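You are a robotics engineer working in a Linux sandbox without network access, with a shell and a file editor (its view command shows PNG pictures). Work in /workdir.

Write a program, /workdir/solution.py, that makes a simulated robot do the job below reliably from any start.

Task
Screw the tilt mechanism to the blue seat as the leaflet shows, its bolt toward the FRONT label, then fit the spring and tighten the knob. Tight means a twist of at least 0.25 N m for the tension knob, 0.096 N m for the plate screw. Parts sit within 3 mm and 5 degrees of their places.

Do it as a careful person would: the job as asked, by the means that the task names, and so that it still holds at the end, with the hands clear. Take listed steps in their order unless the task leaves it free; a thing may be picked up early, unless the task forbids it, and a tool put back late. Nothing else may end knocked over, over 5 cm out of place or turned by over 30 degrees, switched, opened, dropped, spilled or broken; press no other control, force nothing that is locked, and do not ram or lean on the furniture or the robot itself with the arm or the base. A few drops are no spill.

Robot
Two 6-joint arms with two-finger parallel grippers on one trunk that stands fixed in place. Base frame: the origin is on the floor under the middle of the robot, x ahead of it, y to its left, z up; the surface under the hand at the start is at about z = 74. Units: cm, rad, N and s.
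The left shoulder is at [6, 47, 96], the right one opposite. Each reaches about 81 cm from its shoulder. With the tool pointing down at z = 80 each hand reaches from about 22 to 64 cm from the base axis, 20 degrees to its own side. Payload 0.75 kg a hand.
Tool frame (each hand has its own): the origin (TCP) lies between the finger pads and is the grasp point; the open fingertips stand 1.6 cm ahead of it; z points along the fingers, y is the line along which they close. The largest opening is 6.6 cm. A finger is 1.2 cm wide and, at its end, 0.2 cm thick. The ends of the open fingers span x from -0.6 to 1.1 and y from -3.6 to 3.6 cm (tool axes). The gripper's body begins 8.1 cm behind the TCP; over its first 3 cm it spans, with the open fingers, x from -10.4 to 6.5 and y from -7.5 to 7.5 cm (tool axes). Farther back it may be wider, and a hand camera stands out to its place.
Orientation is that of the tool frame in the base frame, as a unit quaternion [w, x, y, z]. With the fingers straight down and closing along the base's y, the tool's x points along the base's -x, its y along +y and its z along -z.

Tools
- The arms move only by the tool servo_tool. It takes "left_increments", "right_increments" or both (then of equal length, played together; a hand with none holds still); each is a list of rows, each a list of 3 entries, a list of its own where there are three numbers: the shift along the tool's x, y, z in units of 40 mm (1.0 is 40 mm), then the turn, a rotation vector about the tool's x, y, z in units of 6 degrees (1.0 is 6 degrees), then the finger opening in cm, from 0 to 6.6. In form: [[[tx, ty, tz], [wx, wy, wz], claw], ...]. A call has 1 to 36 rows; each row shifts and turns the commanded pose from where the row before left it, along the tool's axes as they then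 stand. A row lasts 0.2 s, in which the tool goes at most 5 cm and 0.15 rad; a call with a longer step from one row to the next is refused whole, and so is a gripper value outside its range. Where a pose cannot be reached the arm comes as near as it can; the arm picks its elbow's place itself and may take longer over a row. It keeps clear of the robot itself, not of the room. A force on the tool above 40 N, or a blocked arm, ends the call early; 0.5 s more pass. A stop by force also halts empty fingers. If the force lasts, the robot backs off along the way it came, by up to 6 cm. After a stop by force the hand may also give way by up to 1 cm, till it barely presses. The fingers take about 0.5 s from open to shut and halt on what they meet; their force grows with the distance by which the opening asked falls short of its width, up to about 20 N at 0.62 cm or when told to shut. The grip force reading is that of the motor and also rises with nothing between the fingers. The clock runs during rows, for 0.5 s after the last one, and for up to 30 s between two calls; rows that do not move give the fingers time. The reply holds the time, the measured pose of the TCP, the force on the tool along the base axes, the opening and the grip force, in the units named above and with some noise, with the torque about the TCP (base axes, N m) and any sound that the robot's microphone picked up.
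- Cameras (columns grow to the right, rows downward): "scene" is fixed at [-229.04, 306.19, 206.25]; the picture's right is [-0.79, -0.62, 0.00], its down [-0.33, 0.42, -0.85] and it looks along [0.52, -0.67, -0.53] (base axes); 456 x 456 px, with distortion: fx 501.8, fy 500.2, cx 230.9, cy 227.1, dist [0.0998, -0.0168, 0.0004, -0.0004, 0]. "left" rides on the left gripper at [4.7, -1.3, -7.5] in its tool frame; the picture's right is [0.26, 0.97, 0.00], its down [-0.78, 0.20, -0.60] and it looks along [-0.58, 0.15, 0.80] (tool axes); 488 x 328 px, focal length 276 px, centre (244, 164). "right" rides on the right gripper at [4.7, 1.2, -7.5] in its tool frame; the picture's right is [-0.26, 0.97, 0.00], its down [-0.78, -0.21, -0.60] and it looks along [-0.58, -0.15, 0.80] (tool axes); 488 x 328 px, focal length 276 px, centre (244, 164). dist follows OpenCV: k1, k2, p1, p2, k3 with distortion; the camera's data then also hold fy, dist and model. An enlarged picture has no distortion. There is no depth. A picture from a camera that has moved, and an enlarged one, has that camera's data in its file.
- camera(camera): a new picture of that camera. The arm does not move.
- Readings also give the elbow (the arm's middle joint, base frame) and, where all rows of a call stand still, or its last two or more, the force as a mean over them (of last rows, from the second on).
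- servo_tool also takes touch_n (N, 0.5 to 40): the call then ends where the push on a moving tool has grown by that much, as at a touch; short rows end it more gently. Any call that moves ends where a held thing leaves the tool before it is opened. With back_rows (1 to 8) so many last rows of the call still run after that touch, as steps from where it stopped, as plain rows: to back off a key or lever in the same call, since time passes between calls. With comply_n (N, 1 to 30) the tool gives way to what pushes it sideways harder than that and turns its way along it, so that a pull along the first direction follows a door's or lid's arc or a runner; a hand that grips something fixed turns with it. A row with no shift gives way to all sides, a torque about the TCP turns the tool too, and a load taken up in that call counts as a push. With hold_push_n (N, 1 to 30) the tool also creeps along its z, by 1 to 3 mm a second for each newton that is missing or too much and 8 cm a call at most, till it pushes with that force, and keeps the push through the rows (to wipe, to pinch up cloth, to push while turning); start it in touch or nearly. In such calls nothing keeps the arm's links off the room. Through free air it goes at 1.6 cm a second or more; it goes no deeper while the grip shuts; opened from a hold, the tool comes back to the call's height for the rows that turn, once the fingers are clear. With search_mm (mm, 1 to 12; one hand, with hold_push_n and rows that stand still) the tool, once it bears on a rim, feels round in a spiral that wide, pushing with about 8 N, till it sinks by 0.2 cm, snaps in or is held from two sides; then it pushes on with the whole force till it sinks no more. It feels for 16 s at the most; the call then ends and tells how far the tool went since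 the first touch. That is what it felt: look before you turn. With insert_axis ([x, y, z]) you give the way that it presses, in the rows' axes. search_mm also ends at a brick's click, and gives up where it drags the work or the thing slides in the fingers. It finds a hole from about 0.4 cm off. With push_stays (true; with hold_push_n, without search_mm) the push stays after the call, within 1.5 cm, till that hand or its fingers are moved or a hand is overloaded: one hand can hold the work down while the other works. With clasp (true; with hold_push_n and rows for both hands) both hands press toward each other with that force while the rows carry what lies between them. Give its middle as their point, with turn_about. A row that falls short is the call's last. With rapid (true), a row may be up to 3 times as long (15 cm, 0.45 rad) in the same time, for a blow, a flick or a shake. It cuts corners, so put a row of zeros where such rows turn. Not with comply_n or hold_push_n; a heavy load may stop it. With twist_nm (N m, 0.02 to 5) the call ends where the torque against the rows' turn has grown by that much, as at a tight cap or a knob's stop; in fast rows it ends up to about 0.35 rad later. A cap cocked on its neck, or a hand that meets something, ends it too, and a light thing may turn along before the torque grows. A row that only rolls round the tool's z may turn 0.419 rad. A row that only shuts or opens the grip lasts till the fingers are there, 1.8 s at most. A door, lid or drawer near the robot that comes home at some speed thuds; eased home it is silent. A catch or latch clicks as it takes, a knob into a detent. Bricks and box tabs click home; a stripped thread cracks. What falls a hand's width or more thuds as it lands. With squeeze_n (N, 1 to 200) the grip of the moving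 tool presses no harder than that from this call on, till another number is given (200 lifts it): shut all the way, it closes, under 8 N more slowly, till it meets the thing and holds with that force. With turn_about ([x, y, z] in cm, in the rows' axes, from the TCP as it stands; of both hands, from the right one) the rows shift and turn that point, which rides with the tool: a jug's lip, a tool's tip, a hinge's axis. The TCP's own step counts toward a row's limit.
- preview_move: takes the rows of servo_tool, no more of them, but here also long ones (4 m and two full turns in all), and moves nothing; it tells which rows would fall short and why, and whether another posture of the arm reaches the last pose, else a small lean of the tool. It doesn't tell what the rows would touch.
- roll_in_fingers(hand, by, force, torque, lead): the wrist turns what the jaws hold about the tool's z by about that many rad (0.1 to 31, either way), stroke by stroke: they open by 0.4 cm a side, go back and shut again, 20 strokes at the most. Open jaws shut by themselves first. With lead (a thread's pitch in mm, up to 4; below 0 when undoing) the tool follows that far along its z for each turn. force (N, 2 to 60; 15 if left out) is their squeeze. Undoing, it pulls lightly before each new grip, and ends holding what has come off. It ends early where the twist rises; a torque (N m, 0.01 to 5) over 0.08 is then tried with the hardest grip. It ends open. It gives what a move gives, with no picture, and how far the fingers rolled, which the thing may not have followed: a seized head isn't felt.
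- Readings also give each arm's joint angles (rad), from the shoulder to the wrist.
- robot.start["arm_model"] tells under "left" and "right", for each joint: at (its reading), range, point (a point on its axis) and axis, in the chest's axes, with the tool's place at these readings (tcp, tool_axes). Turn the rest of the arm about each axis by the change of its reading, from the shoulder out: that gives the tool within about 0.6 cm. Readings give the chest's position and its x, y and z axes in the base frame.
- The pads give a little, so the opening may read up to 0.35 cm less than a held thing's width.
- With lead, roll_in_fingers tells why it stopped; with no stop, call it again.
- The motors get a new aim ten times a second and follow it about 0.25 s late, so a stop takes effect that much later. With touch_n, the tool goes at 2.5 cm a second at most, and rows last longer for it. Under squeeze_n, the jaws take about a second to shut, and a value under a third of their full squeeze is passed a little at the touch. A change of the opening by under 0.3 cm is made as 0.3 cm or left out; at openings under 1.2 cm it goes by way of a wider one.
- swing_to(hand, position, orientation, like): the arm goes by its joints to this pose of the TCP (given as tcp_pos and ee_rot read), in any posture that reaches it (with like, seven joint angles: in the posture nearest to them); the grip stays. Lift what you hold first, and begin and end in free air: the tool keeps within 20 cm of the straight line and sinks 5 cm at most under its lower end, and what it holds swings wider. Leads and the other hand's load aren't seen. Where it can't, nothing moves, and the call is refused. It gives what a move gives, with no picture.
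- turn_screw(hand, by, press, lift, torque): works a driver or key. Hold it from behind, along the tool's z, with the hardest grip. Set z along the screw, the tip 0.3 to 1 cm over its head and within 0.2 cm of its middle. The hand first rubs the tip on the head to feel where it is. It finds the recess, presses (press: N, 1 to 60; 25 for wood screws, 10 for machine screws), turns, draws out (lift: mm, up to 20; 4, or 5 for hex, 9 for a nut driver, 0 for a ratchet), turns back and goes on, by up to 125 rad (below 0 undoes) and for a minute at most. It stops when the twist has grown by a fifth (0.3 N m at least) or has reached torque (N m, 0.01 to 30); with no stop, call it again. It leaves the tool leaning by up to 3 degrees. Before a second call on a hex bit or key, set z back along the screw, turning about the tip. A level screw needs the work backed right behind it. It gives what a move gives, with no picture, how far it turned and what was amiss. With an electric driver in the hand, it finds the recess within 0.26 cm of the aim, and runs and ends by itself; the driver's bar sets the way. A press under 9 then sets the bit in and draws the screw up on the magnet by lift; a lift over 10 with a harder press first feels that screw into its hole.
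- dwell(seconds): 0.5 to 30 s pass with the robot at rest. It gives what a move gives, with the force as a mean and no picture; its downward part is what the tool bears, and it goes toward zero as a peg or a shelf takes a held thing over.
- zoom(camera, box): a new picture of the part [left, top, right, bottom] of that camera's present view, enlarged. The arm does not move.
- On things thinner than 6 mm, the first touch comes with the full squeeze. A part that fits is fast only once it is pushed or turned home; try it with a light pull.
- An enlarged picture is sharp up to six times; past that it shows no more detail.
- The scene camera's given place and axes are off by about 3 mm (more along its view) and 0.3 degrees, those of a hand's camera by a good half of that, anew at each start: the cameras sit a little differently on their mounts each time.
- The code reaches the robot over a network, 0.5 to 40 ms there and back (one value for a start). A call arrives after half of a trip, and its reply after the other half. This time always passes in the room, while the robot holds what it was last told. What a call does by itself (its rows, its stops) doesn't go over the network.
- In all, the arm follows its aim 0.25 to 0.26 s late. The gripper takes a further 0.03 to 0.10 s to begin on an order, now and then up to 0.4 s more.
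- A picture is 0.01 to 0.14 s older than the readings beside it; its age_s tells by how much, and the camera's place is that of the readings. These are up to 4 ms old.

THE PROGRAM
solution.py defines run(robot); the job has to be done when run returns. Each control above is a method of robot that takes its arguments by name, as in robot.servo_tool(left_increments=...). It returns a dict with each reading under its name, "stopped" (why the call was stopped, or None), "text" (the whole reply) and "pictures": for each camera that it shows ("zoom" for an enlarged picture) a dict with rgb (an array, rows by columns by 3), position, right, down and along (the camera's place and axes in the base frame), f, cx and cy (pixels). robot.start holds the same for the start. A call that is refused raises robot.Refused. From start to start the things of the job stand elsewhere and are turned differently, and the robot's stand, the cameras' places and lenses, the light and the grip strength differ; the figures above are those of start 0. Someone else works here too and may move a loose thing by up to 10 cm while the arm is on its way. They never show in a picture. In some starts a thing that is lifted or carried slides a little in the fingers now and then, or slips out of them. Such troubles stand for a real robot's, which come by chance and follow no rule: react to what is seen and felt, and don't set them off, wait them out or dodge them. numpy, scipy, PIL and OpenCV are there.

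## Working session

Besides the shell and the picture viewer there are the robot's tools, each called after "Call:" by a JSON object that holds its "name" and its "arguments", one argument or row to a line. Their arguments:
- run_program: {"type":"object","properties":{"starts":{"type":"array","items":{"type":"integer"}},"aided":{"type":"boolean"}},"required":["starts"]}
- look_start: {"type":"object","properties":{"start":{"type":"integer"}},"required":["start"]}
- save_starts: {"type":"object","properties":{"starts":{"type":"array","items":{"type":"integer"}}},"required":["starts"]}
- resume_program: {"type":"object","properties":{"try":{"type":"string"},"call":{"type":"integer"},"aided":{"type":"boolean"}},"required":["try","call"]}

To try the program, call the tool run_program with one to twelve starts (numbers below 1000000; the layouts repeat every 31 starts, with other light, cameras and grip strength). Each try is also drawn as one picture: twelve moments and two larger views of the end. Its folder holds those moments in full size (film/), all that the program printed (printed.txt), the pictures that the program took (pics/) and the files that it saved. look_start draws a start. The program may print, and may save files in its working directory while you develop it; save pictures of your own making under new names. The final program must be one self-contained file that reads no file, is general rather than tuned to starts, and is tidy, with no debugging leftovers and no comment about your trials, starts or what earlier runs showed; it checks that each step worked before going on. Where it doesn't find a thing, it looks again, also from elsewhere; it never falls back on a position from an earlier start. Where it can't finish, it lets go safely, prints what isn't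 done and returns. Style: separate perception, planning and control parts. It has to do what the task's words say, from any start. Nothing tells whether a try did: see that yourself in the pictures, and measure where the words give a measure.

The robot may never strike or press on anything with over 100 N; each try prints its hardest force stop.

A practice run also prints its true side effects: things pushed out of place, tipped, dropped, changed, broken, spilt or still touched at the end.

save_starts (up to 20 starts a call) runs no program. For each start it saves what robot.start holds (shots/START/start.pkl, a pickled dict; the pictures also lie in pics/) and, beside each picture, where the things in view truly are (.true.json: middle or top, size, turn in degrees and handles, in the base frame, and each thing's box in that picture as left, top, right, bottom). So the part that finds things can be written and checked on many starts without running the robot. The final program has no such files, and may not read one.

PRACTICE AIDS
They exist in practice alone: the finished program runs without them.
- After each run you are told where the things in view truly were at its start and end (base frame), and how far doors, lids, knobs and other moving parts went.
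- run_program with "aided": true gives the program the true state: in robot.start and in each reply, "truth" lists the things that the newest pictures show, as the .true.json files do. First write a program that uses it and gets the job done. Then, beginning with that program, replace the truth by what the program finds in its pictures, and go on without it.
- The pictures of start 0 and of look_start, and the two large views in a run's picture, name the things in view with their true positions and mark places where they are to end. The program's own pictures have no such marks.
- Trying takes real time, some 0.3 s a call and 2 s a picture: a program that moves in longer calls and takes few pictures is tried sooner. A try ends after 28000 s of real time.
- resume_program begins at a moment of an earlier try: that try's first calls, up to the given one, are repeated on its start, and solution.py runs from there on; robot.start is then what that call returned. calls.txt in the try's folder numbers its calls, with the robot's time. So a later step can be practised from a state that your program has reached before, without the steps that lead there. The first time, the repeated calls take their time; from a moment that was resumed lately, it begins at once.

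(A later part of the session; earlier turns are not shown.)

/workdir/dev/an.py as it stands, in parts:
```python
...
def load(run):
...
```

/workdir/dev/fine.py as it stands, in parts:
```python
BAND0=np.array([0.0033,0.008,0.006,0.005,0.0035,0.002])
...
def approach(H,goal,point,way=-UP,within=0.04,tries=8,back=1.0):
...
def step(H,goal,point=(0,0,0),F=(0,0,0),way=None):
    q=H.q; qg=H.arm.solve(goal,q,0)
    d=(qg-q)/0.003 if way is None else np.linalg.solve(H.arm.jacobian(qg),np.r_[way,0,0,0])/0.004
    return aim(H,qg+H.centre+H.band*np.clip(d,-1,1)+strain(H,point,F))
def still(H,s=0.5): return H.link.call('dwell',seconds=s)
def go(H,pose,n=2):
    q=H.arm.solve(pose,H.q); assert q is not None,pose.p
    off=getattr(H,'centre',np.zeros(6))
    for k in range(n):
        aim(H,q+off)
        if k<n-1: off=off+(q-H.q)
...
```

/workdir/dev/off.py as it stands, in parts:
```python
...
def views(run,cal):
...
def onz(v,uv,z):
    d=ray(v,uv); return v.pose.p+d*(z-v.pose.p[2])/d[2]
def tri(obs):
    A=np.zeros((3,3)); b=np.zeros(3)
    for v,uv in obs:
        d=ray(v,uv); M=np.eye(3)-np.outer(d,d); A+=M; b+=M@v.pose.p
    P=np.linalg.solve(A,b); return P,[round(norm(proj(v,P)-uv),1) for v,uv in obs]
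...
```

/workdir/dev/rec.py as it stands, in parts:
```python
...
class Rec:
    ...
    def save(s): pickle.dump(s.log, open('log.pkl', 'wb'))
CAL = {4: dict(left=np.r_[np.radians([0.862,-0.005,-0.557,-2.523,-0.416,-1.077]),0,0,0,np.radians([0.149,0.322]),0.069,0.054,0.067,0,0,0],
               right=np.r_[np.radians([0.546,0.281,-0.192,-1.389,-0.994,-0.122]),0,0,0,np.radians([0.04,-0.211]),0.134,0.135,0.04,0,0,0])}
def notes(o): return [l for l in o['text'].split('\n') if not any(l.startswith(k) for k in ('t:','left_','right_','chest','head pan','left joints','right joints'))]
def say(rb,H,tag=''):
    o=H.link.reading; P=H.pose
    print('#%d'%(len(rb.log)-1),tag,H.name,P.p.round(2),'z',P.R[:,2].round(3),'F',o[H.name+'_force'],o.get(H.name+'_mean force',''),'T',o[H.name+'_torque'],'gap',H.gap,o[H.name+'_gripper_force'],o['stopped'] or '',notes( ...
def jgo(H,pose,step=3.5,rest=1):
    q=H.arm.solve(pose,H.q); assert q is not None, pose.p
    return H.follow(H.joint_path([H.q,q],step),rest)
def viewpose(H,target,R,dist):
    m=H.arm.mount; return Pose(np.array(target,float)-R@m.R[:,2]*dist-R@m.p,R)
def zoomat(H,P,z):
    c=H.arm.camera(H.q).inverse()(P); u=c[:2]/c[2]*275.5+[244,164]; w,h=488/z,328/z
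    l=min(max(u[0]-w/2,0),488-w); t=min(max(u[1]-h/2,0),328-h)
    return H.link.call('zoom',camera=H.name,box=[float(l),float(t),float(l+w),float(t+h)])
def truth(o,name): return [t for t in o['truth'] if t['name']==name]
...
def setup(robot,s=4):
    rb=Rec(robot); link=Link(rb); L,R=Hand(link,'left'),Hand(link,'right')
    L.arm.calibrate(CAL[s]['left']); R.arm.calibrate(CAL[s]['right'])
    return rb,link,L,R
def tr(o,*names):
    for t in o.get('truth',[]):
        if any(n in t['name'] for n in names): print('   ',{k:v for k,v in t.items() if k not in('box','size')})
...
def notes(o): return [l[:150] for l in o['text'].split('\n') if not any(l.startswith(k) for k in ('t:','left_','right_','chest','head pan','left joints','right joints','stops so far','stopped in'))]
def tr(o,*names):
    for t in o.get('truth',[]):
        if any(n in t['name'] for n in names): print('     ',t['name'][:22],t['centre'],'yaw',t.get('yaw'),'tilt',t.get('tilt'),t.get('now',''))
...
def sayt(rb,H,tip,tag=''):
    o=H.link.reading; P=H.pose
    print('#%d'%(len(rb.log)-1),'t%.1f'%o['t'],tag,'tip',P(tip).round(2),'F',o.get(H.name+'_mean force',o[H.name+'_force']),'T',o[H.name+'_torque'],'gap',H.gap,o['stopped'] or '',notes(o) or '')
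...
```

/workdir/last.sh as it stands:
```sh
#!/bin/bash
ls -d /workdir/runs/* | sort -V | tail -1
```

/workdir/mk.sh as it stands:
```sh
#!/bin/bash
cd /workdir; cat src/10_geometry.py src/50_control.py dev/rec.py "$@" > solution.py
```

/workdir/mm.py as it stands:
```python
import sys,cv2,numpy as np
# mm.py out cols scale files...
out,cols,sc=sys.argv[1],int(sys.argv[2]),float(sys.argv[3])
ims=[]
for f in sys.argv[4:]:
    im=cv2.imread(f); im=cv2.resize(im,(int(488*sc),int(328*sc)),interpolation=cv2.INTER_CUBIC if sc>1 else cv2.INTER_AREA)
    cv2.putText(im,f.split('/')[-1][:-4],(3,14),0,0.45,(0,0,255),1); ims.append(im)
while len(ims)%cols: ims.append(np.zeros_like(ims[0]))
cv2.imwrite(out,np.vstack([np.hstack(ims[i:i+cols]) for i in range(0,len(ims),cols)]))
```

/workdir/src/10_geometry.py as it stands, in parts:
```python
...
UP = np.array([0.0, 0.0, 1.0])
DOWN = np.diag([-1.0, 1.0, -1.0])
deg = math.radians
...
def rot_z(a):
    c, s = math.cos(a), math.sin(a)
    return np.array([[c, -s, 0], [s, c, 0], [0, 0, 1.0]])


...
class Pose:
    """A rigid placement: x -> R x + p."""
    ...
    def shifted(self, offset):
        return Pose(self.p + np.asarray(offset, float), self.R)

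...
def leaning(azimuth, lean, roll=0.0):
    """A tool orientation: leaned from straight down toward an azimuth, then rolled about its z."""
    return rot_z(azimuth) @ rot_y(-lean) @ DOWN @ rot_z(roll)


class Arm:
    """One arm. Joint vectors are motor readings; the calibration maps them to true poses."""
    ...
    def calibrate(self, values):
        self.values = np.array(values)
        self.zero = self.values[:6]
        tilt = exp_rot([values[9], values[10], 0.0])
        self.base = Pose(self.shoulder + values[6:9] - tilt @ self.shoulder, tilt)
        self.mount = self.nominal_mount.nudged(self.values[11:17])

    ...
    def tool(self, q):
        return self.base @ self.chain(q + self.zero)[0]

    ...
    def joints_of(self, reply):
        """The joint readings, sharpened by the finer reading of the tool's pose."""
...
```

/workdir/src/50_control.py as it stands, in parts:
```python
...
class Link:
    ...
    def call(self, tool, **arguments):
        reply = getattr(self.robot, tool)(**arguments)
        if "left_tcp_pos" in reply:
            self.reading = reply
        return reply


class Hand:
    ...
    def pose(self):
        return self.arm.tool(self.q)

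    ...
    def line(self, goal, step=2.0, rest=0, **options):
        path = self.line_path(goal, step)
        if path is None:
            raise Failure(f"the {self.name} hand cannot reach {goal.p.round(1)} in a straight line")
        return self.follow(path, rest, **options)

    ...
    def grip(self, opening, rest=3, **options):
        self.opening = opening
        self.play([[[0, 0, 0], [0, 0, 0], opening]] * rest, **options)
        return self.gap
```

View /workdir/m1.png

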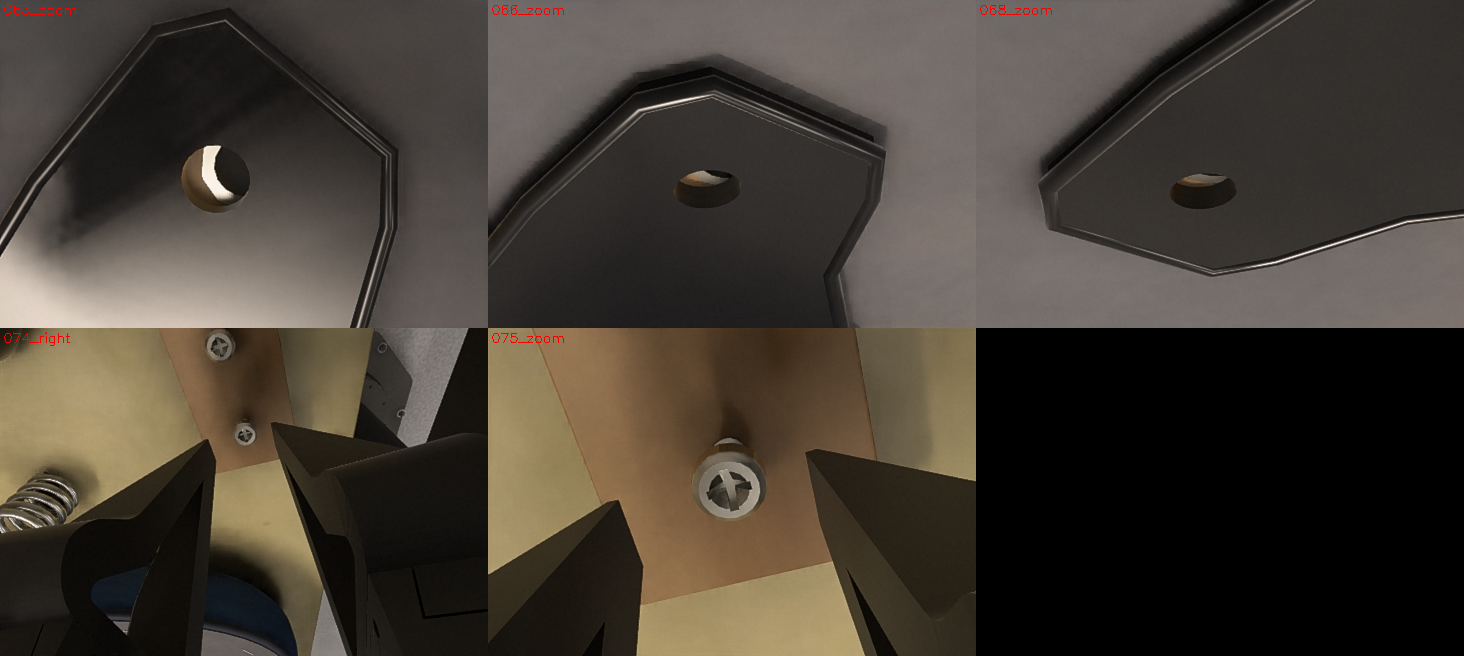

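```bash
cd /workdir; cat > t10.py <<'EOF'
exec(open('dev/off.py').read())
V,L=views('runs/033_start8',CAL[8]); k=sorted(V); print(k)
print(tri([(V[k[0]],(215.5,178.5)),(V[k[1]],(219,188.5))]))
print(onz(V[k[0]],(215.5,178.5),80.05),onz(V[k[0]],(247,171),79.85),onz(V[k[2]],(227,191),80.05),onz(V[k[4]],(241,160),77.15))
EOF
python t10.py
cat > dev/e20.py <<'EOF'
def run(robot):
    rb,link,L,R=setup(robot,8); R.opening=2.4
    try:
        S=np.array([25.95,-28.289,77.15]); Rd=rot_z(deg(12+90))@DOWN
        approach(R,Pose(S+[0,0,1.05],Rd),(0,0,1.6),within=0.06); say(rb,R); zoomat(R,S,3)
        R.grip(0,5); say(rb,R); zoomat(R,S,3)
        P=R.pose
        for dz in (0.2,0.5,1,2,4): step(R,P.shifted([0,0,dz]),way=UP)
        say(rb,R); o=zoomat(R,R.pose([0,0,2]),3); tr(o,'plate screw','block')
        R.line(R.pose.shifted([0,0,6]))
        Rd=rot_z(deg(70))@DOWN
        jgo(R,Pose([33.5,-11.5,86],Rd))
        jgo(L,viewpose(L,[33.5,-11.5,82],leaning(deg(-60),deg(45)),25))
        o=zoomat(L,[33.5,-11.5,82],4); tr(o,'plate screw')
        o=zoomat(R,R.pose([0,0,3]),2.5); say(rb,R)
    finally:
        rb.save()
EOF
./mk.sh dev/fine.py dev/e20.py
```

```text
[4, 6, 8, 13, 14]
(array([ 33.831, -11.653,  80.012]), [0.5, 0.5])
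[ 33.817 -11.651  80.05 ] [ 33.592 -11.425  79.85 ] [ 48.761 -12.374  80.05 ] [ 25.989 -28.353  77.15 ]
```

Call:
{"name": "resume_program", "arguments": {
  "try": "runs/033_start8",
  "call": 61,
  "aided": true
}}

```text
start 8: the program ran to its end; ended at 97 s after 20 calls; force stops 0; side effects: ty screw1 is still touched; picture: runs/034_start8/film.png
truly, at the start (base frame, cm): blue typist seat middle [41.3, -1.5, 76.9], turned -93.0 degrees; tilt mechanism middle [46.1, 38.0, 78.9], turned -72.0 degrees; tension spring middle [37.7, -23.9, 76.0], turned -92.0 degrees; tension knob middle [37.1, -34.1, 76.4], turned 41.0 degrees; electric cross screwdriver middle [46.6, -41.3, 89.9], turned -93.0 degrees; way bar (green end pushed in: it drives in; red: o middle [46.1, -41.2, 84.8], slid to 0.5 (shut -0.5, open 0.5); cross screwdriver middle [47.0, -32.9, 84.1], turned -93.0 degrees; tool block middle [46.9, -37.0, 77.5], turned -93.0 degrees; screw block middle [26.6, -33.6, 75.0], turned -78.0 degrees; leaflet middle [77.0, 3.8, 87.3], turned -94.0 degrees
truly, at the end (base frame, cm): blue typist seat middle [41.3, -1.5, 76.9], turned -93.0 degrees; tilt mechanism middle [46.7, -1.9, 84.7], turned -93.0 degrees; tension spring middle [37.7, -23.9, 76.0], turned -92.0 degrees; tension knob middle [37.1, -34.1, 76.4], turned 41.0 degrees; plate screw middle [33.1, -11.7, 83.8], turned -110.0 degrees; plate screw middle [27.0, -35.3, 76.2], turned -78.0 degrees; plate screw middle [27.7, -38.7, 76.2], turned -78.0 degrees; screw block middle [26.6, -33.6, 75.0], turned -78.0 degrees; cross screwdriver middle [47.0, -32.9, 84.1], turned -93.0 degrees; tool block middle [46.9, -37.0, 77.5], turned -93.0 degrees; way bar (green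 end pushed in: it drives in; red: o middle [46.1, -41.2, 84.8], slid to 0.5 (shut -0.5, open 0.5); electric cross screwdriver middle [46.6, -41.3, 89.9], turned -93.0 degrees; electric cross screwdriver shaft middle [46.6, -41.3, 79.5], turned to 0.0 degrees (shut 0.0, open 360.0)
truly, parts that move: way bar (green end pushed in: it drives in; red: o slides from -5 (shut) to 5 (open) mm: 5 at the start, 5 to 5 on the way, 5 at the end; electric cross screwdriver shaft turns from 0 (shut) to 360 (open) degrees: 0 at the start, 0 to 0 on the way, 0 at the end
#6  right [ 25.95 -28.27  78.21] z [ 0.  0. -1.] F [0.0, 0.1, 0.6]  T [-0.06, 0.05, -0.06] gap 2.41 0.0  
#8  right [ 25.95 -28.34  78.15] z [ 0.004 -0.001 -1.   ] F [-0.2, 0.0, 6.4] [-0.17, 0.85, 5.08] T [-0.05, 0.09, -0.01] gap 0.99 22.0  
#14  right [ 25.92 -28.32  82.17] z [-0.001  0.001 -1.   ] F [0.1, -0.3, -1.6]  T [0.07, -0.09, 0.0] gap 0.99 21.4  
      plate screw [25.5, -28.4, 80.2] yaw -78.0 tilt 2 
      plate screw [27.0, -35.3, 76.2] yaw -78.0 tilt 0 
      plate screw [27.7, -38.7, 76.2] yaw -78.0 tilt 0 
      screw block [26.6, -33.6, 75.0] yaw -78.0 tilt 0 
      tool block [46.9, -37.0, 77.5] yaw -93.0 tilt 0 
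      plate screw [33.1, -11.7, 83.8] yaw -110.0 tilt 2 
      plate screw [27.0, -35.3, 76.2] yaw -78.0 tilt 0 
      plate screw [27.7, -38.7, 76.2] yaw -78.0 tilt 0 
#20  right [ 33.51 -11.54  85.73] z [-0.005 -0.015 -1.   ] F [-1.4, -3.3, 0.3]  T [0.06, -0.06, 0.01] gap 0.99 21.8  ["left hand out of reach, approached as far as the arm can: row 13 (row 13: the arm can't take that pose from this posture; short by 0.8 cm and 0.052 ra"]
```

```bash
cd /workdir; rm m1.png; tail -3 $(./last.sh)/calls.txt; python mm.py m1.png 3 1 $(ls $(./last.sh)/pics/*.png | tail -5)
```

```text
79 96.8 s servo_tool
80 96.9 s zoom
81 96.9 s zoom
```

View /workdir/m1.png

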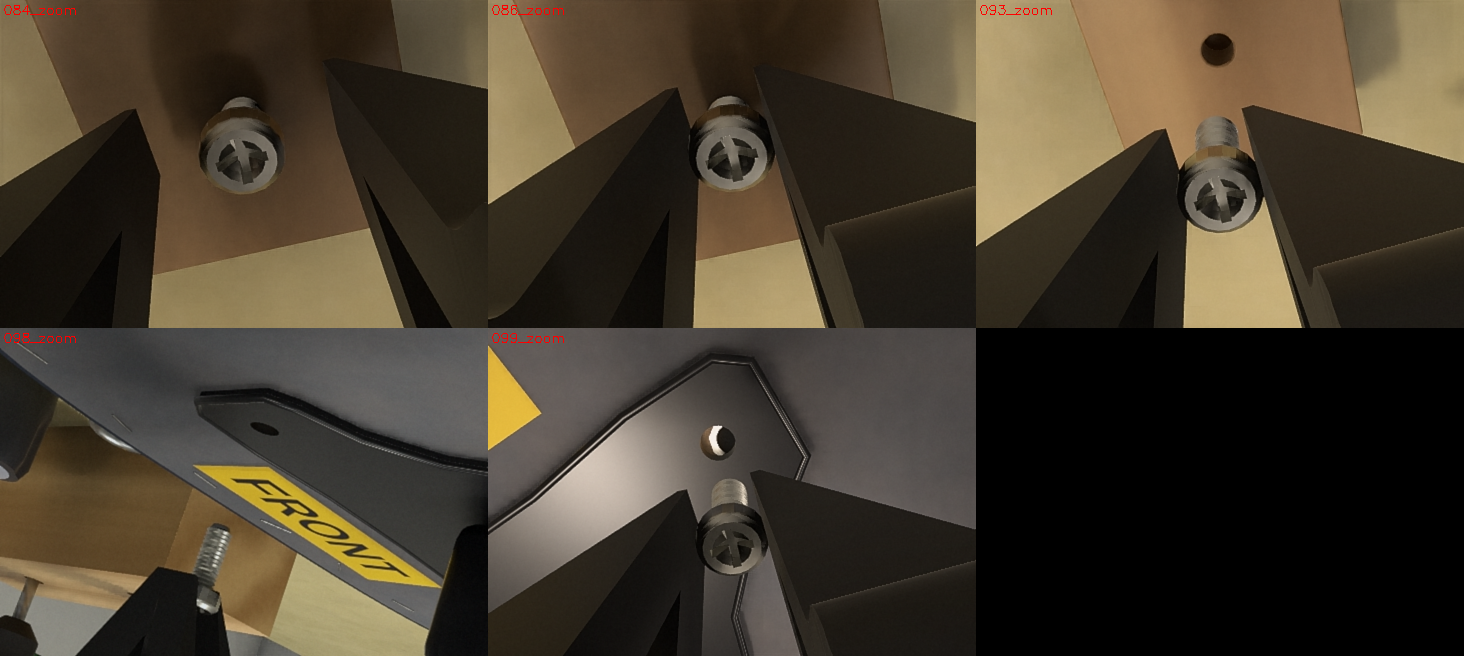

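```bash
cd /workdir; cat > dev/e21.py <<'EOF'
def run(robot):
    rb,link,L,R=setup(robot,8); R.opening=0
    tip=np.array([0,0,2.93])
    try:
        Rd=rot_z(deg(70))@DOWN
        def look(tag):
            o=zoomat(L,[33.7,-11.5,80.5],6); t=[t for t in o['truth'] if 'plate screw' in t['name'] and t['centre'][1]>-20]
            print('      ',tag,[(x['centre'],x['tilt'],x['yaw']) for x in t],[(x['centre'],x['yaw']) for x in truth(o,'tilt mechanism')])
        for Hh in ([33.82,-11.65,80.05],[33.70,-11.54,80.05],[33.59,-11.43,80.05]):
            G=lambda dz: Pose(np.array(Hh)+[0,0,dz]-Rd@tip,Rd)
            go(R,G(1.5),3)
            approach(R,G(0.35),tip); zoomat(R,Hh,4)
            for dz in (0.15,0,-0.15,-0.3,-0.45,-0.6,-0.8):
                step(R,G(dz),tip,way=-UP); still(R); sayt(rb,R,tip,'dz %.2f'%dz)
            look('in')
            step(R,G(0.4),tip,way=UP)
    finally:
        rb.save()
EOF
./mk.sh dev/fine.py dev/e21.py
```

```text
(no output)
```

Call:
{"name": "resume_program", "arguments": {
  "try": "runs/034_start8",
  "call": 81,
  "aided": true
}}

```text
start 8: the program ran to its end; ended at 158 s after 80 calls; force stops 0; side effects: none; picture: runs/035_start8/film.png
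truly, at the start (base frame, cm): blue typist seat middle [41.3, -1.5, 76.9], turned -93.0 degrees; tilt mechanism middle [46.1, 38.0, 78.9], turned -72.0 degrees; tension spring middle [37.7, -23.9, 76.0], turned -92.0 degrees; tension knob middle [37.1, -34.1, 76.4], turned 41.0 degrees; electric cross screwdriver middle [46.6, -41.3, 89.9], turned -93.0 degrees; way bar (green end pushed in: it drives in; red: o middle [46.1, -41.2, 84.8], slid to 0.5 (shut -0.5, open 0.5); cross screwdriver middle [47.0, -32.9, 84.1], turned -93.0 degrees; tool block middle [46.9, -37.0, 77.5], turned -93.0 degrees; screw block middle [26.6, -33.6, 75.0], turned -78.0 degrees; leaflet middle [77.0, 3.8, 87.3], turned -94.0 degrees
truly, at the end (base frame, cm): blue typist seat middle [41.3, -1.5, 76.9], turned -93.0 degrees; tilt mechanism middle [46.7, -1.9, 84.7], turned -93.0 degrees; tension spring middle [37.7, -23.9, 76.0], turned -92.0 degrees; tension knob middle [37.1, -34.1, 76.4], turned 41.0 degrees; plate screw middle [34.1, -10.9, 80.3], turned -2.0 degrees; screw block middle [26.6, -33.6, 75.0], turned -78.0 degrees; cross screwdriver middle [47.0, -32.9, 84.1], turned -93.0 degrees; tool block middle [46.9, -37.0, 77.5], turned -93.0 degrees; electric cross screwdriver middle [46.6, -41.3, 89.9], turned -93.0 degrees
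truly, parts that move: way bar (green end pushed in: it drives in; red: o slides from -5 (shut) to 5 (open) mm: 5 at the start, 5 to 5 on the way, 5 at the end
#18 t110.0 dz 0.15 tip [ 33.73 -11.64  80.22] F [-0.02, 0.39, 1.24] T [-0.08, -0.03, 0.01] gap 0.0  
#20 t111.7 dz 0.00 tip [ 33.74 -11.65  80.06] F [0.04, 0.4, 1.23] T [-0.07, 0.01, 0.0] gap 0.0  
#22 t113.4 dz -0.15 tip [ 33.72 -11.65  79.9 ] F [-0.12, -0.05, 1.22] T [-0.04, 0.05, 0.03] gap 0.0  
#24 t115.2 dz -0.30 tip [ 33.75 -11.64  79.76] F [0.2, 0.49, 1.53] T [-0.12, 0.02, 0.02] gap 0.0  
#26 t116.9 dz -0.45 tip [ 33.76 -11.66  79.63] F [0.37, 0.41, 1.33] T [-0.13, 0.03, 0.04] gap 0.0  
#28 t118.6 dz -0.60 tip [ 33.75 -11.62  79.49] F [0.12, 0.29, 1.27] T [-0.12, 0.04, 0.02] gap 0.0  
#30 t120.4 dz -0.80 tip [ 33.75 -11.61  79.25] F [-0.16, -0.03, 1.46] T [-0.09, 0.03, 0.01] gap 0.0  
       in [([34.1, -10.9, 80.3], 90, -2.0)] [([46.7, -1.9, 84.7], -93.0)]
#42 t128.2 dz 0.15 tip [ 33.58 -11.63  80.06] F [-0.49, -0.73, 1.32] T [-0.1, 0.03, 0.0] gap 0.0  
#44 t129.9 dz 0.00 tip [ 33.58 -11.6   79.94] F [0.03, -0.17, 1.12] T [-0.12, 0.04, 0.02] gap 0.0  
#46 t131.7 dz -0.15 tip [ 33.61 -11.6   79.8 ] F [-0.57, -0.24, 1.15] T [-0.07, 0.05, 0.0] gap 0.0  
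#48 t133.4 dz -0.30 tip [ 33.58 -11.58  79.62] F [0.0, -0.15, 1.59] T [-0.1, 0.04, -0.02] gap 0.0  
#50 t135.1 dz -0.45 tip [ 33.61 -11.57  79.52] F [-0.06, 0.02, 1.2] T [-0.12, 0.03, -0.02] gap 0.0  
#52 t136.8 dz -0.60 tip [ 33.62 -11.55  79.34] F [-0.14, 0.08, 1.35] T [-0.1, 0.02, -0.02] gap 0.0  
#54 t138.6 dz -0.80 tip [ 33.63 -11.53  79.19] F [0.51, 0.57, 1.27] T [-0.11, 0.03, 0.0] gap 0.0  
       in [([34.1, -10.9, 80.3], 90, -2.0)] [([46.7, -1.9, 84.7], -93.0)]
#66 t146.5 dz 0.15 tip [ 33.56 -11.52  80.09] F [0.21, -0.23, 1.32] T [-0.06, 0.12, -0.01] gap 0.0  
#68 t148.2 dz 0.00 tip [ 33.56 -11.52  79.93] F [0.09, 0.35, 1.32] T [-0.08, 0.07, -0.02] gap 0.0  
#70 t149.9 dz -0.15 tip [ 33.55 -11.54  79.77] F [0.11, 0.06, 1.27] T [-0.1, 0.1, -0.02] gap 0.0  
#72 t151.7 dz -0.30 tip [ 33.55 -11.53  79.66] F [0.1, -0.3, 1.4] T [-0.07, 0.11, -0.06] gap 0.0  
#74 t153.4 dz -0.45 tip [ 33.58 -11.48  79.44] F [-0.03, 0.11, 1.13] T [-0.04, 0.09, -0.01] gap 0.0  
#76 t155.1 dz -0.60 tip [ 33.6  -11.46  79.39] F [0.33, 0.55, 1.35] T [-0.06, 0.09, 0.01] gap 0.0  
#78 t156.9 dz -0.80 tip [ 33.51 -11.45  79.09] F [-0.58, -0.42, 0.82] T [0.04, -0.08, 0.01] gap 0.0  
       in [([34.1, -10.9, 80.3], 90, -2.0)] [([46.7, -1.9, 84.7], -93.0)]
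```

```bash
cd /workdir; rm m1.png; tail -3 $(./last.sh)/calls.txt; python mm.py m1.png 2 1 $(ls $(./last.sh)/pics/*.png | tail -6)
```

```text
159 156.9 s dwell
160 156.9 s zoom
161 157.7 s swing_to
```

View /workdir/m1.png

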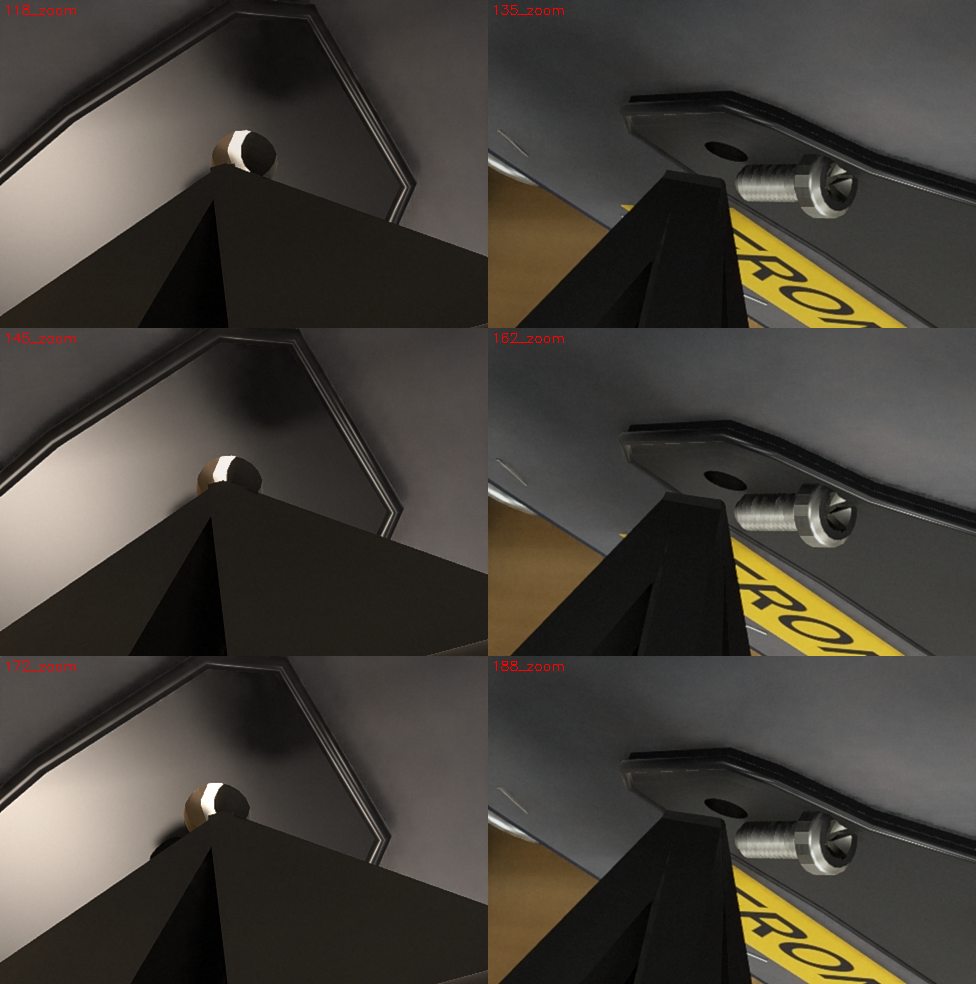

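```bash
cd /workdir; cat > lg.py <<'EOF'
import sys
exec(open('dev/off.py').read())
run,h,a,b=sys.argv[1],sys.argv[2],int(sys.argv[3]),int(sys.argv[4])
L=pickle.load(open(run+'/log.pkl','rb')); A=Arm(h,L[0][2]); A.calibrate(CAL[int(run.split('start')[1])][h])
for i,(n,kw,o) in list(enumerate(L))[a:b]:
    if 'left_tcp_pos' in o: print(i,n,o['t'],A.tool(A.joints_of(o)).p.round(2),o[h+'_force'],o[h+'_finger_gap'],o[h+'_gripper_force'],o.get('stopped') or '',notes(o) if 'text' in o and i else '')
EOF
python lg.py runs/035_start8 right 0 16
```

```text
0 start 96.9 [ 33.51 -11.53  85.74] [-2.4, -2.8, 0.3] 0.99 22.2  
1 swing_to 97.7 [ 33.63 -11.71  84.25] [0.1, 0.5, 0.6] 0.99 21.8  []
2 swing_to 98.4 [ 33.73 -11.73  84.19] [0.3, -0.5, 0.1] 0.99 21.5  []
3 swing_to 99.2 [ 33.75 -11.75  84.08] [0.5, 1.2, -0.2] 0.99 22.1  []
4 swing_to 99.9 [ 33.92 -11.93  84.13] [-1.6, -1.6, 0.3] 0.99 21.8  []
5 swing_to 100.7 [ 33.65 -12.    82.68] [1.3, 0.6, 0.6] 1.1 0.0  []
6 swing_to 101.3 [ 33.58 -11.95  82.57] [0.7, 2.0, 0.6] 0.0 16.9 stopped (right hand): the held thing left the tool; the commanded pose is now the measured one ['stopped (right hand): the held thing left the tool; the commanded pose is now the measured one']
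7 swing_to 102.0 [ 33.58 -11.95  82.57] [-0.9, -1.1, -1.0] 0.0 16.9  []
8 swing_to 102.8 [ 34.45 -11.79  85.18] [-0.2, -0.4, -2.2] 0.0 16.9  []
9 swing_to 103.5 [ 33.89 -11.47  83.7 ] [0.8, 0.3, 1.6] 0.0 17.2  []
10 swing_to 104.3 [ 34.32 -11.73  84.82] [0.5, 0.5, -1.8] 0.0 17.0  []
11 swing_to 105.1 [ 33.9  -11.5   83.54] [0.9, 0.2, 1.3] 0.0 16.8  []
12 swing_to 105.9 [ 34.27 -11.68  84.7 ] [0.5, -0.1, -2.5] 0.0 17.2  []
13 swing_to 106.6 [ 33.84 -11.58  83.47] [1.2, 0.6, 1.1] 0.0 16.5  []
14 swing_to 107.4 [ 34.22 -11.71  84.63] [0.1, 0.8, -2.4] 0.0 17.1  []
15 swing_to 108.2 [ 33.82 -11.63  83.47] [0.4, 0.3, 1.7] 0.0 17.3  []
```

```bash
cd /workdir; cat > dev/e21.py <<'EOF'
def run(robot):
    rb,link,L,R=setup(robot,8); R.opening=0
    tip=np.array([0,0,2.93])
    try:
        Rd=rot_z(deg(70))@DOWN
        def look(tag):
            o=zoomat(L,[33.7,-11.5,80.5],6); t=[t for t in o['truth'] if 'plate screw' in t['name'] and t['centre'][1]>-20]
            print('      ',tag,[(x['centre'],x['tilt'],x['yaw']) for x in t],[(x['centre'],x['yaw']) for x in truth(o,'tilt mechanism')])
        for k,Hh in enumerate(([33.82,-11.65,80.05],[33.59,-11.43,80.05])):
            G=lambda dz: Pose(np.array(Hh)+[0,0,dz]-Rd@tip,Rd)
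            if k==0: approach(R,G(2.0),tip,tries=3)
            approach(R,G(0.4),tip); zoomat(R,Hh,4)
            for dz in (0.15,0,-0.15,-0.3,-0.45,-0.6,-0.8):
                step(R,G(dz),tip,way=-UP); still(R); sayt(rb,R,tip,'dz %.2f'%dz)
                if R.gap<0.5: return
            look('in')
            step(R,G(0.4),tip,way=UP)
    finally:
        rb.save()
EOF
./mk.sh dev/fine.py dev/e21.py
```

```text
(no output)
```

Call:
{"name": "resume_program", "arguments": {
  "try": "runs/034_start8",
  "call": 81,
  "aided": true
}}

```text
start 8: the program ran to its end; ended at 138 s after 54 calls; force stops 0; side effects: ty screw1 is still touched; picture: runs/036_start8/film.png
truly, at the start (base frame, cm): blue typist seat middle [41.3, -1.5, 76.9], turned -93.0 degrees; tilt mechanism middle [46.1, 38.0, 78.9], turned -72.0 degrees; tension spring middle [37.7, -23.9, 76.0], turned -92.0 degrees; tension knob middle [37.1, -34.1, 76.4], turned 41.0 degrees; electric cross screwdriver middle [46.6, -41.3, 89.9], turned -93.0 degrees; way bar (green end pushed in: it drives in; red: o middle [46.1, -41.2, 84.8], slid to 0.5 (shut -0.5, open 0.5); cross screwdriver middle [47.0, -32.9, 84.1], turned -93.0 degrees; tool block middle [46.9, -37.0, 77.5], turned -93.0 degrees; screw block middle [26.6, -33.6, 75.0], turned -78.0 degrees; leaflet middle [77.0, 3.8, 87.3], turned -94.0 degrees
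truly, at the end (base frame, cm): blue typist seat middle [41.3, -1.5, 76.9], turned -93.0 degrees; tilt mechanism middle [46.7, -1.9, 84.7], turned -93.0 degrees; tension spring middle [37.7, -23.9, 76.0], turned -92.0 degrees; tension knob middle [37.1, -34.1, 76.4], turned 41.0 degrees; plate screw middle [33.3, -11.7, 81.4], turned -110.0 degrees; screw block middle [26.6, -33.6, 75.0], turned -78.0 degrees; cross screwdriver middle [47.0, -32.9, 84.1], turned -93.0 degrees; tool block middle [46.9, -37.0, 77.5], turned -93.0 degrees; way bar (green end pushed in: it drives in; red: o middle [46.1, -41.2, 84.8], slid to 0.5 (shut -0.5, open 0.5); electric cross screwdriver shaft middle [46.6, -41.3, 79.5], turned to 0.0 degrees (shut 0.0, open 360.0); electric cross screwdriver middle [46.6, -41.3, 89.9], turned -93.0 degrees
truly, parts that move: way bar (green end pushed in: it drives in; red: o slides from -5 (shut) to 5 (open) mm: 5 at the start, 5 to 5 on the way, 5 at the end; electric cross screwdriver shaft turns from 0 (shut) to 360 (open) degrees: 0 at the start, 0 to 0 on the way, 0 at the end
#13 t106.3 dz 0.15 tip [ 33.74 -11.69  80.12] F [0.41, 0.28, 1.16] T [-0.07, 0.07, -0.02] gap 0.99  
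#15 t108.0 dz 0.00 tip [ 33.72 -11.71  79.91] F [-0.15, 0.1, 0.91] T [-0.03, 0.03, -0.01] gap 0.99  
#17 t109.8 dz -0.15 tip [ 33.72 -11.71  79.82] F [-0.04, -0.42, 4.67] T [-0.07, 0.09, -0.02] gap 0.99  
#19 t111.5 dz -0.30 tip [ 33.75 -11.66  79.82] F [-0.86, -1.12, 7.59] T [-0.1, 0.09, -0.07] gap 0.99  
#21 t113.2 dz -0.45 tip [ 33.81 -11.57  79.81] F [-0.34, -0.42, 8.12] T [-0.11, 0.03, 0.0] gap 0.99  
#23 t115.0 dz -0.60 tip [ 33.82 -11.54  79.8 ] F [-0.72, -1.17, 9.4] T [-0.13, 0.01, 0.02] gap 0.99  
#25 t116.7 dz -0.80 tip [ 33.92 -11.4   79.77] F [-0.64, -0.41, 10.41] T [-0.09, 0.05, 0.01] gap 0.99  
       in [([33.5, -11.7, 80.8], 7, -110.0)] [([46.7, -1.9, 84.7], -93.0)]
#40 t127.0 dz 0.15 tip [ 33.63 -11.53  80.1 ] F [0.4, 0.06, 1.34] T [-0.04, 0.06, 0.02] gap 0.99  
#42 t128.7 dz 0.00 tip [ 33.64 -11.52  80.1 ] F [0.15, -0.18, 6.07] T [-0.05, 0.12, 0.0] gap 0.99  
#44 t130.4 dz -0.15 tip [ 33.68 -11.46  80.07] F [-0.8, -0.62, 7.44] T [-0.04, 0.1, 0.01] gap 0.99  
#46 t132.2 dz -0.30 tip [ 33.73 -11.49  79.76] F [2.0, 0.45, 1.96] T [-0.07, 0.03, -0.04] gap 0.99  
#48 t133.9 dz -0.45 tip [ 33.75 -11.48  79.73] F [-0.47, -0.4, 6.68] T [-0.11, 0.1, 0.01] gap 0.99  
#50 t135.6 dz -0.60 tip [ 33.76 -11.38  79.72] F [-0.59, -0.48, 7.53] T [-0.08, 0.04, 0.0] gap 0.99  
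#52 t137.3 dz -0.80 tip [ 33.73 -11.36  79.43] F [1.15, 1.22, 2.82] T [-0.03, 0.02, -0.02] gap 0.99  
       in [([33.3, -11.6, 80.4], 8, -110.0)] [([46.7, -1.9, 84.7], -93.0)]
```

```bash
cd /workdir; python lg.py $(./last.sh) right 0 12; rm m1.png; tail -3 $(./last.sh)/calls.txt; python mm.py m1.png 2 1 $(ls $(./last.sh)/pics/*.png | tail -4)
```

```text
0 start 96.9 [ 33.5  -11.54  85.72] [-1.7, -1.7, 0.9] 0.99 21.8  
1 swing_to 97.7 [ 34.07 -11.91  85.61] [1.8, 1.7, 0.1] 0.99 22.0  []
2 swing_to 98.4 [ 33.56 -11.97  84.2 ] [0.6, 0.6, 1.6] 0.99 22.3  []
3 swing_to 99.2 [ 34.07 -11.89  85.54] [-0.1, 0.4, -3.0] 0.99 22.2  []
4 swing_to 100.0 [ 33.87 -11.65  84.99] [-0.7, 0.4, 0.6] 0.99 22.0  []
5 swing_to 100.7 [ 34.09 -11.81  85.85] [0.7, 0.8, -1.8] 0.99 22.6  []
6 swing_to 101.5 [ 33.87 -11.61  85.04] [0.4, 0.0, 1.4] 0.99 21.9  []
7 swing_to 102.2 [ 34.18 -11.63  84.98] [0.6, 0.8, 0.0] 0.99 21.9  []
8 swing_to 103.0 [ 33.89 -11.69  83.44] [0.2, -1.0, 1.5] 0.99 21.7  []
9 swing_to 103.8 [ 34.07 -11.74  84.31] [-0.5, 0.3, -1.8] 0.99 21.7  []
10 swing_to 104.5 [ 33.81 -11.64  83.34] [1.0, 0.0, 1.1] 0.99 22.2  []
133 137.3 s dwell
134 137.4 s zoom
135 138.1 s swing_to
```

View /workdir/m1.png

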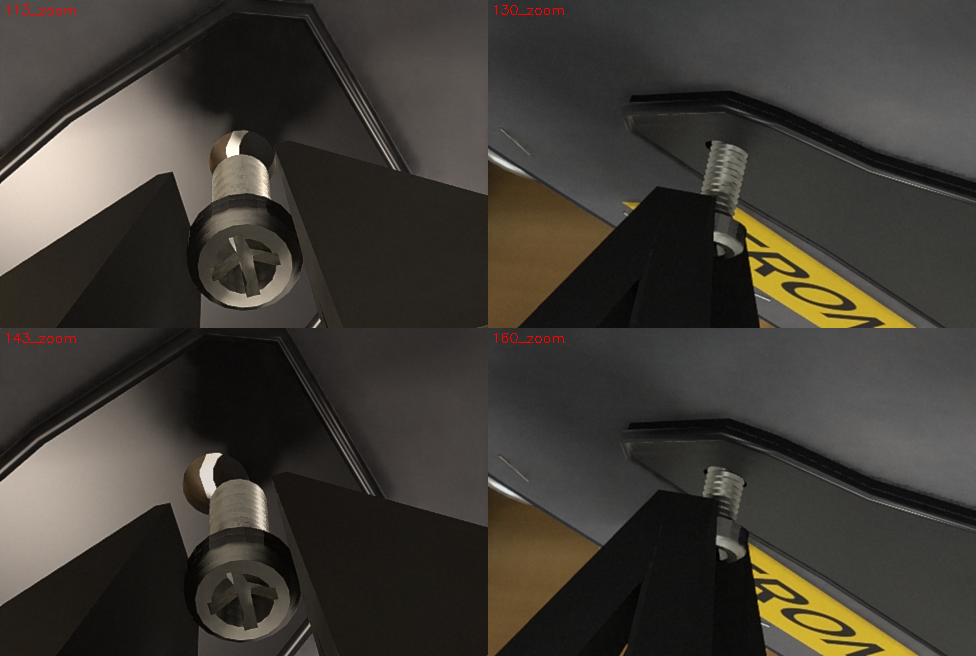

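```bash
cd /workdir; cat > dev/e22.py <<'EOF'
def run(robot):
    rb,link,L,R=setup(robot,8); R.opening=0
    tip=np.array([0,0,2.93])
    try:
        Rd=rot_z(deg(70))@DOWN
        R.centre=np.array([0,-6,-6,0,-1,0])*1e-3; R.band=BAND0
        def look(tag):
            o=zoomat(L,[33.7,-11.5,80.5],6); t=[t for t in o['truth'] if 'plate screw' in t['name'] and t['centre'][1]>-20]
            print('      ',tag,[{k:v for k,v in x.items() if k not in('name','box')} for x in t],[(x['centre'],x['yaw']) for x in truth(o,'tilt mechanism')])
        Hh=[33.6,-11.43,80.05]
        G=lambda dz: Pose(np.array(Hh)+[0,0,dz]-Rd@tip,Rd)
        for dz in (-0.9,-1.05,-1.2):
            step(R,G(dz),tip,way=-UP); still(R); sayt(rb,R,tip,'dz %.2f'%dz)
        look('in')
        step(R,R.pose)
        R.grip(2.0); look('free'); sayt(rb,R,tip)
        for k in range(5):
            o=link.call('roll_in_fingers',hand='right',by=12.5,lead=0.8,torque=0.12,force=20); sayt(rb,R,tip); look('rolled')
    finally:
        rb.save()
EOF
./mk.sh dev/fine.py dev/e22.py
```

```text
(no output)
```

Call:
{"name": "resume_program", "arguments": {
  "try": "runs/036_start8",
  "call": 134,
  "aided": true
}}

```text
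start 8: the program ran to its end; ended at 324 s after 20 calls; force stops 0; side effects: ty seat is still touched; ty plate is still touched; picture: runs/037_start8/film.png
truly, at the start (base frame, cm): blue typist seat middle [41.3, -1.5, 76.9], turned -93.0 degrees; tilt mechanism middle [46.1, 38.0, 78.9], turned -72.0 degrees; tension spring middle [37.7, -23.9, 76.0], turned -92.0 degrees; tension knob middle [37.1, -34.1, 76.4], turned 41.0 degrees; electric cross screwdriver middle [46.6, -41.3, 89.9], turned -93.0 degrees; way bar (green end pushed in: it drives in; red: o middle [46.1, -41.2, 84.8], slid to 0.5 (shut -0.5, open 0.5); cross screwdriver middle [47.0, -32.9, 84.1], turned -93.0 degrees; tool block middle [46.9, -37.0, 77.5], turned -93.0 degrees; screw block middle [26.6, -33.6, 75.0], turned -78.0 degrees; leaflet middle [77.0, 3.8, 87.3], turned -94.0 degrees
truly, at the end (base frame, cm): blue typist seat middle [42.1, -0.7, 76.9], turned -92.0 degrees; tilt mechanism middle [47.6, -0.8, 84.7], turned -92.0 degrees; tension spring middle [37.7, -23.9, 76.0], turned -92.0 degrees; tension knob middle [37.1, -34.1, 76.4], turned 41.0 degrees; plate screw middle [34.2, -10.8, 79.7], turned 49.0 degrees; screw block middle [26.6, -33.6, 75.0], turned -78.0 degrees; cross screwdriver middle [47.0, -32.9, 84.1], turned -93.0 degrees; tool block middle [46.9, -37.0, 77.5], turned -93.0 degrees; way bar (green end pushed in: it drives in; red: o middle [46.1, -41.2, 84.8], slid to 0.5 (shut -0.5, open 0.5); electric cross screwdriver shaft middle [46.6, -41.3, 79.5], turned to 0.0 degrees (shut 0.0, open 360.0); electric cross screwdriver middle [46.6, -41.3, 89.9], turned -93.0 degrees
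truly, parts that move: way bar (green end pushed in: it drives in; red: o slides from -5 (shut) to 5 (open) mm: 5 at the start, 5 to 5 on the way, 5 at the end; electric cross screwdriver shaft turns from 0 (shut) to 360 (open) degrees: 0 at the start, 0 to 0 on the way, 0 at the end
#2 t139.1 dz -0.90 tip [ 33.66 -11.35  79.07] F [-0.08, -0.44, 4.95] T [0.1, -0.11, 0.0] gap 0.99  
#4 t140.8 dz -1.05 tip [ 33.66 -11.35  79.07] F [-1.12, -1.76, 7.72] T [0.08, -0.08, 0.04] gap 0.99  
#6 t142.6 dz -1.20 tip [ 33.66 -11.35  79.06] F [-1.96, -2.68, 10.96] T [-0.01, -0.01, 0.02] gap 0.99  
       in [{'centre': [33.2, -11.6, 80.1], 'size': [1.1, 1.1, 2.0], 'yaw': -111.0, 'tilt': 0, 'foot_top_z': [79.1, 81.1]}] [([46.7, -1.9, 84.7], -93.0)]
       free [{'centre': [33.2, -11.6, 80.1], 'size': [1.1, 1.1, 2.0], 'yaw': -111.0, 'tilt': 0, 'foot_top_z': [79.1, 81.1]}] [([46.7, -1.9, 84.7], -93.0)]
#10 t145.5  tip [ 33.68 -11.3   79.04] F [1.24, 1.57, 0.3] T [-0.07, 0.07, -0.05] gap 1.99  
#11 t191.7  tip [ 33.45 -11.57  78.78] F [-0.06, -0.16, -1.6] T [0.05, -0.06, 0.04] gap 1.79  ['fingers rolled: 12.497', 'strokes: 6']
       rolled [{'centre': [33.1, -11.6, 79.9], 'size': [1.1, 1.1, 2.0], 'yaw': -107.0, 'tilt': 0, 'foot_top_z': [78.9, 80.9]}] [([46.6, -2.0, 84.7], -93.0)]
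#13 t281.2  tip [ 33.69 -11.79  79.05] F [1.87, 2.38, -0.2] T [-0.07, 0.01, 0.02] gap 6.59  ['fingers rolled: 11.589', 'strokes: 6']
       rolled [{'centre': [33.1, -11.5, 79.7], 'size': [1.1, 1.1, 2.0], 'yaw': -87.0, 'tilt': 0, 'foot_top_z': [78.7, 80.7]}] [([46.7, -1.7, 84.7], -94.0)]
#15 t319.9  tip [ 33.02 -12.21  78.44] F [-1.41, -1.62, 0.44] T [0.05, -0.01, 0.01] gap 0.0 the grip shut on nothing ['fingers rolled: 4.014', 'strokes: 2', 'stopped: the grip shut on nothing']
       rolled [{'centre': [34.2, -10.8, 79.7], 'size': [1.1, 1.1, 2.0], 'yaw': 49.0, 'tilt': 0, 'foot_top_z': [78.7, 80.7]}] [([47.6, -0.8, 84.7], -92.0)]
#17 t321.9  tip [ 33.03 -12.2   78.44] F [-1.55, -1.81, 0.84] T [0.09, -0.03, 0.0] gap 0.0 the jaws are shut, and hold nothing ['fingers rolled: 0.0', 'strokes: 0', 'stopped: the jaws are shut, and hold nothing']
       rolled [{'centre': [34.2, -10.8, 79.7], 'size': [1.1, 1.1, 2.0], 'yaw': 49.0, 'tilt': 0, 'foot_top_z': [78.7, 80.7]}] [([47.6, -0.8, 84.7], -92.0)]
#19 t323.9  tip [ 33.03 -12.2   78.43] F [-2.1, -2.33, 2.24] T [0.07, -0.05, -0.03] gap 0.0 the jaws are shut, and hold nothing ['fingers rolled: 0.0', 'strokes: 0', 'stopped: the jaws are shut, and hold nothing']
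       rolled [{'centre': [34.2, -10.8, 79.7], 'size': [1.1, 1.1, 2.0], 'yaw': 49.0, 'tilt': 0, 'foot_top_z': [78.7, 80.7]}] [([47.6, -0.8, 84.7], -92.0)]
```

```bash
cd /workdir; rm m1.png; tail -3 $(./last.sh)/calls.txt; python mm.py m1.png 4 0.7 $(ls $(./last.sh)/pics/*.png | tail -7)
```

```text
152 321.9 s zoom
153 323.9 s roll_in_fingers
154 323.9 s zoom
```

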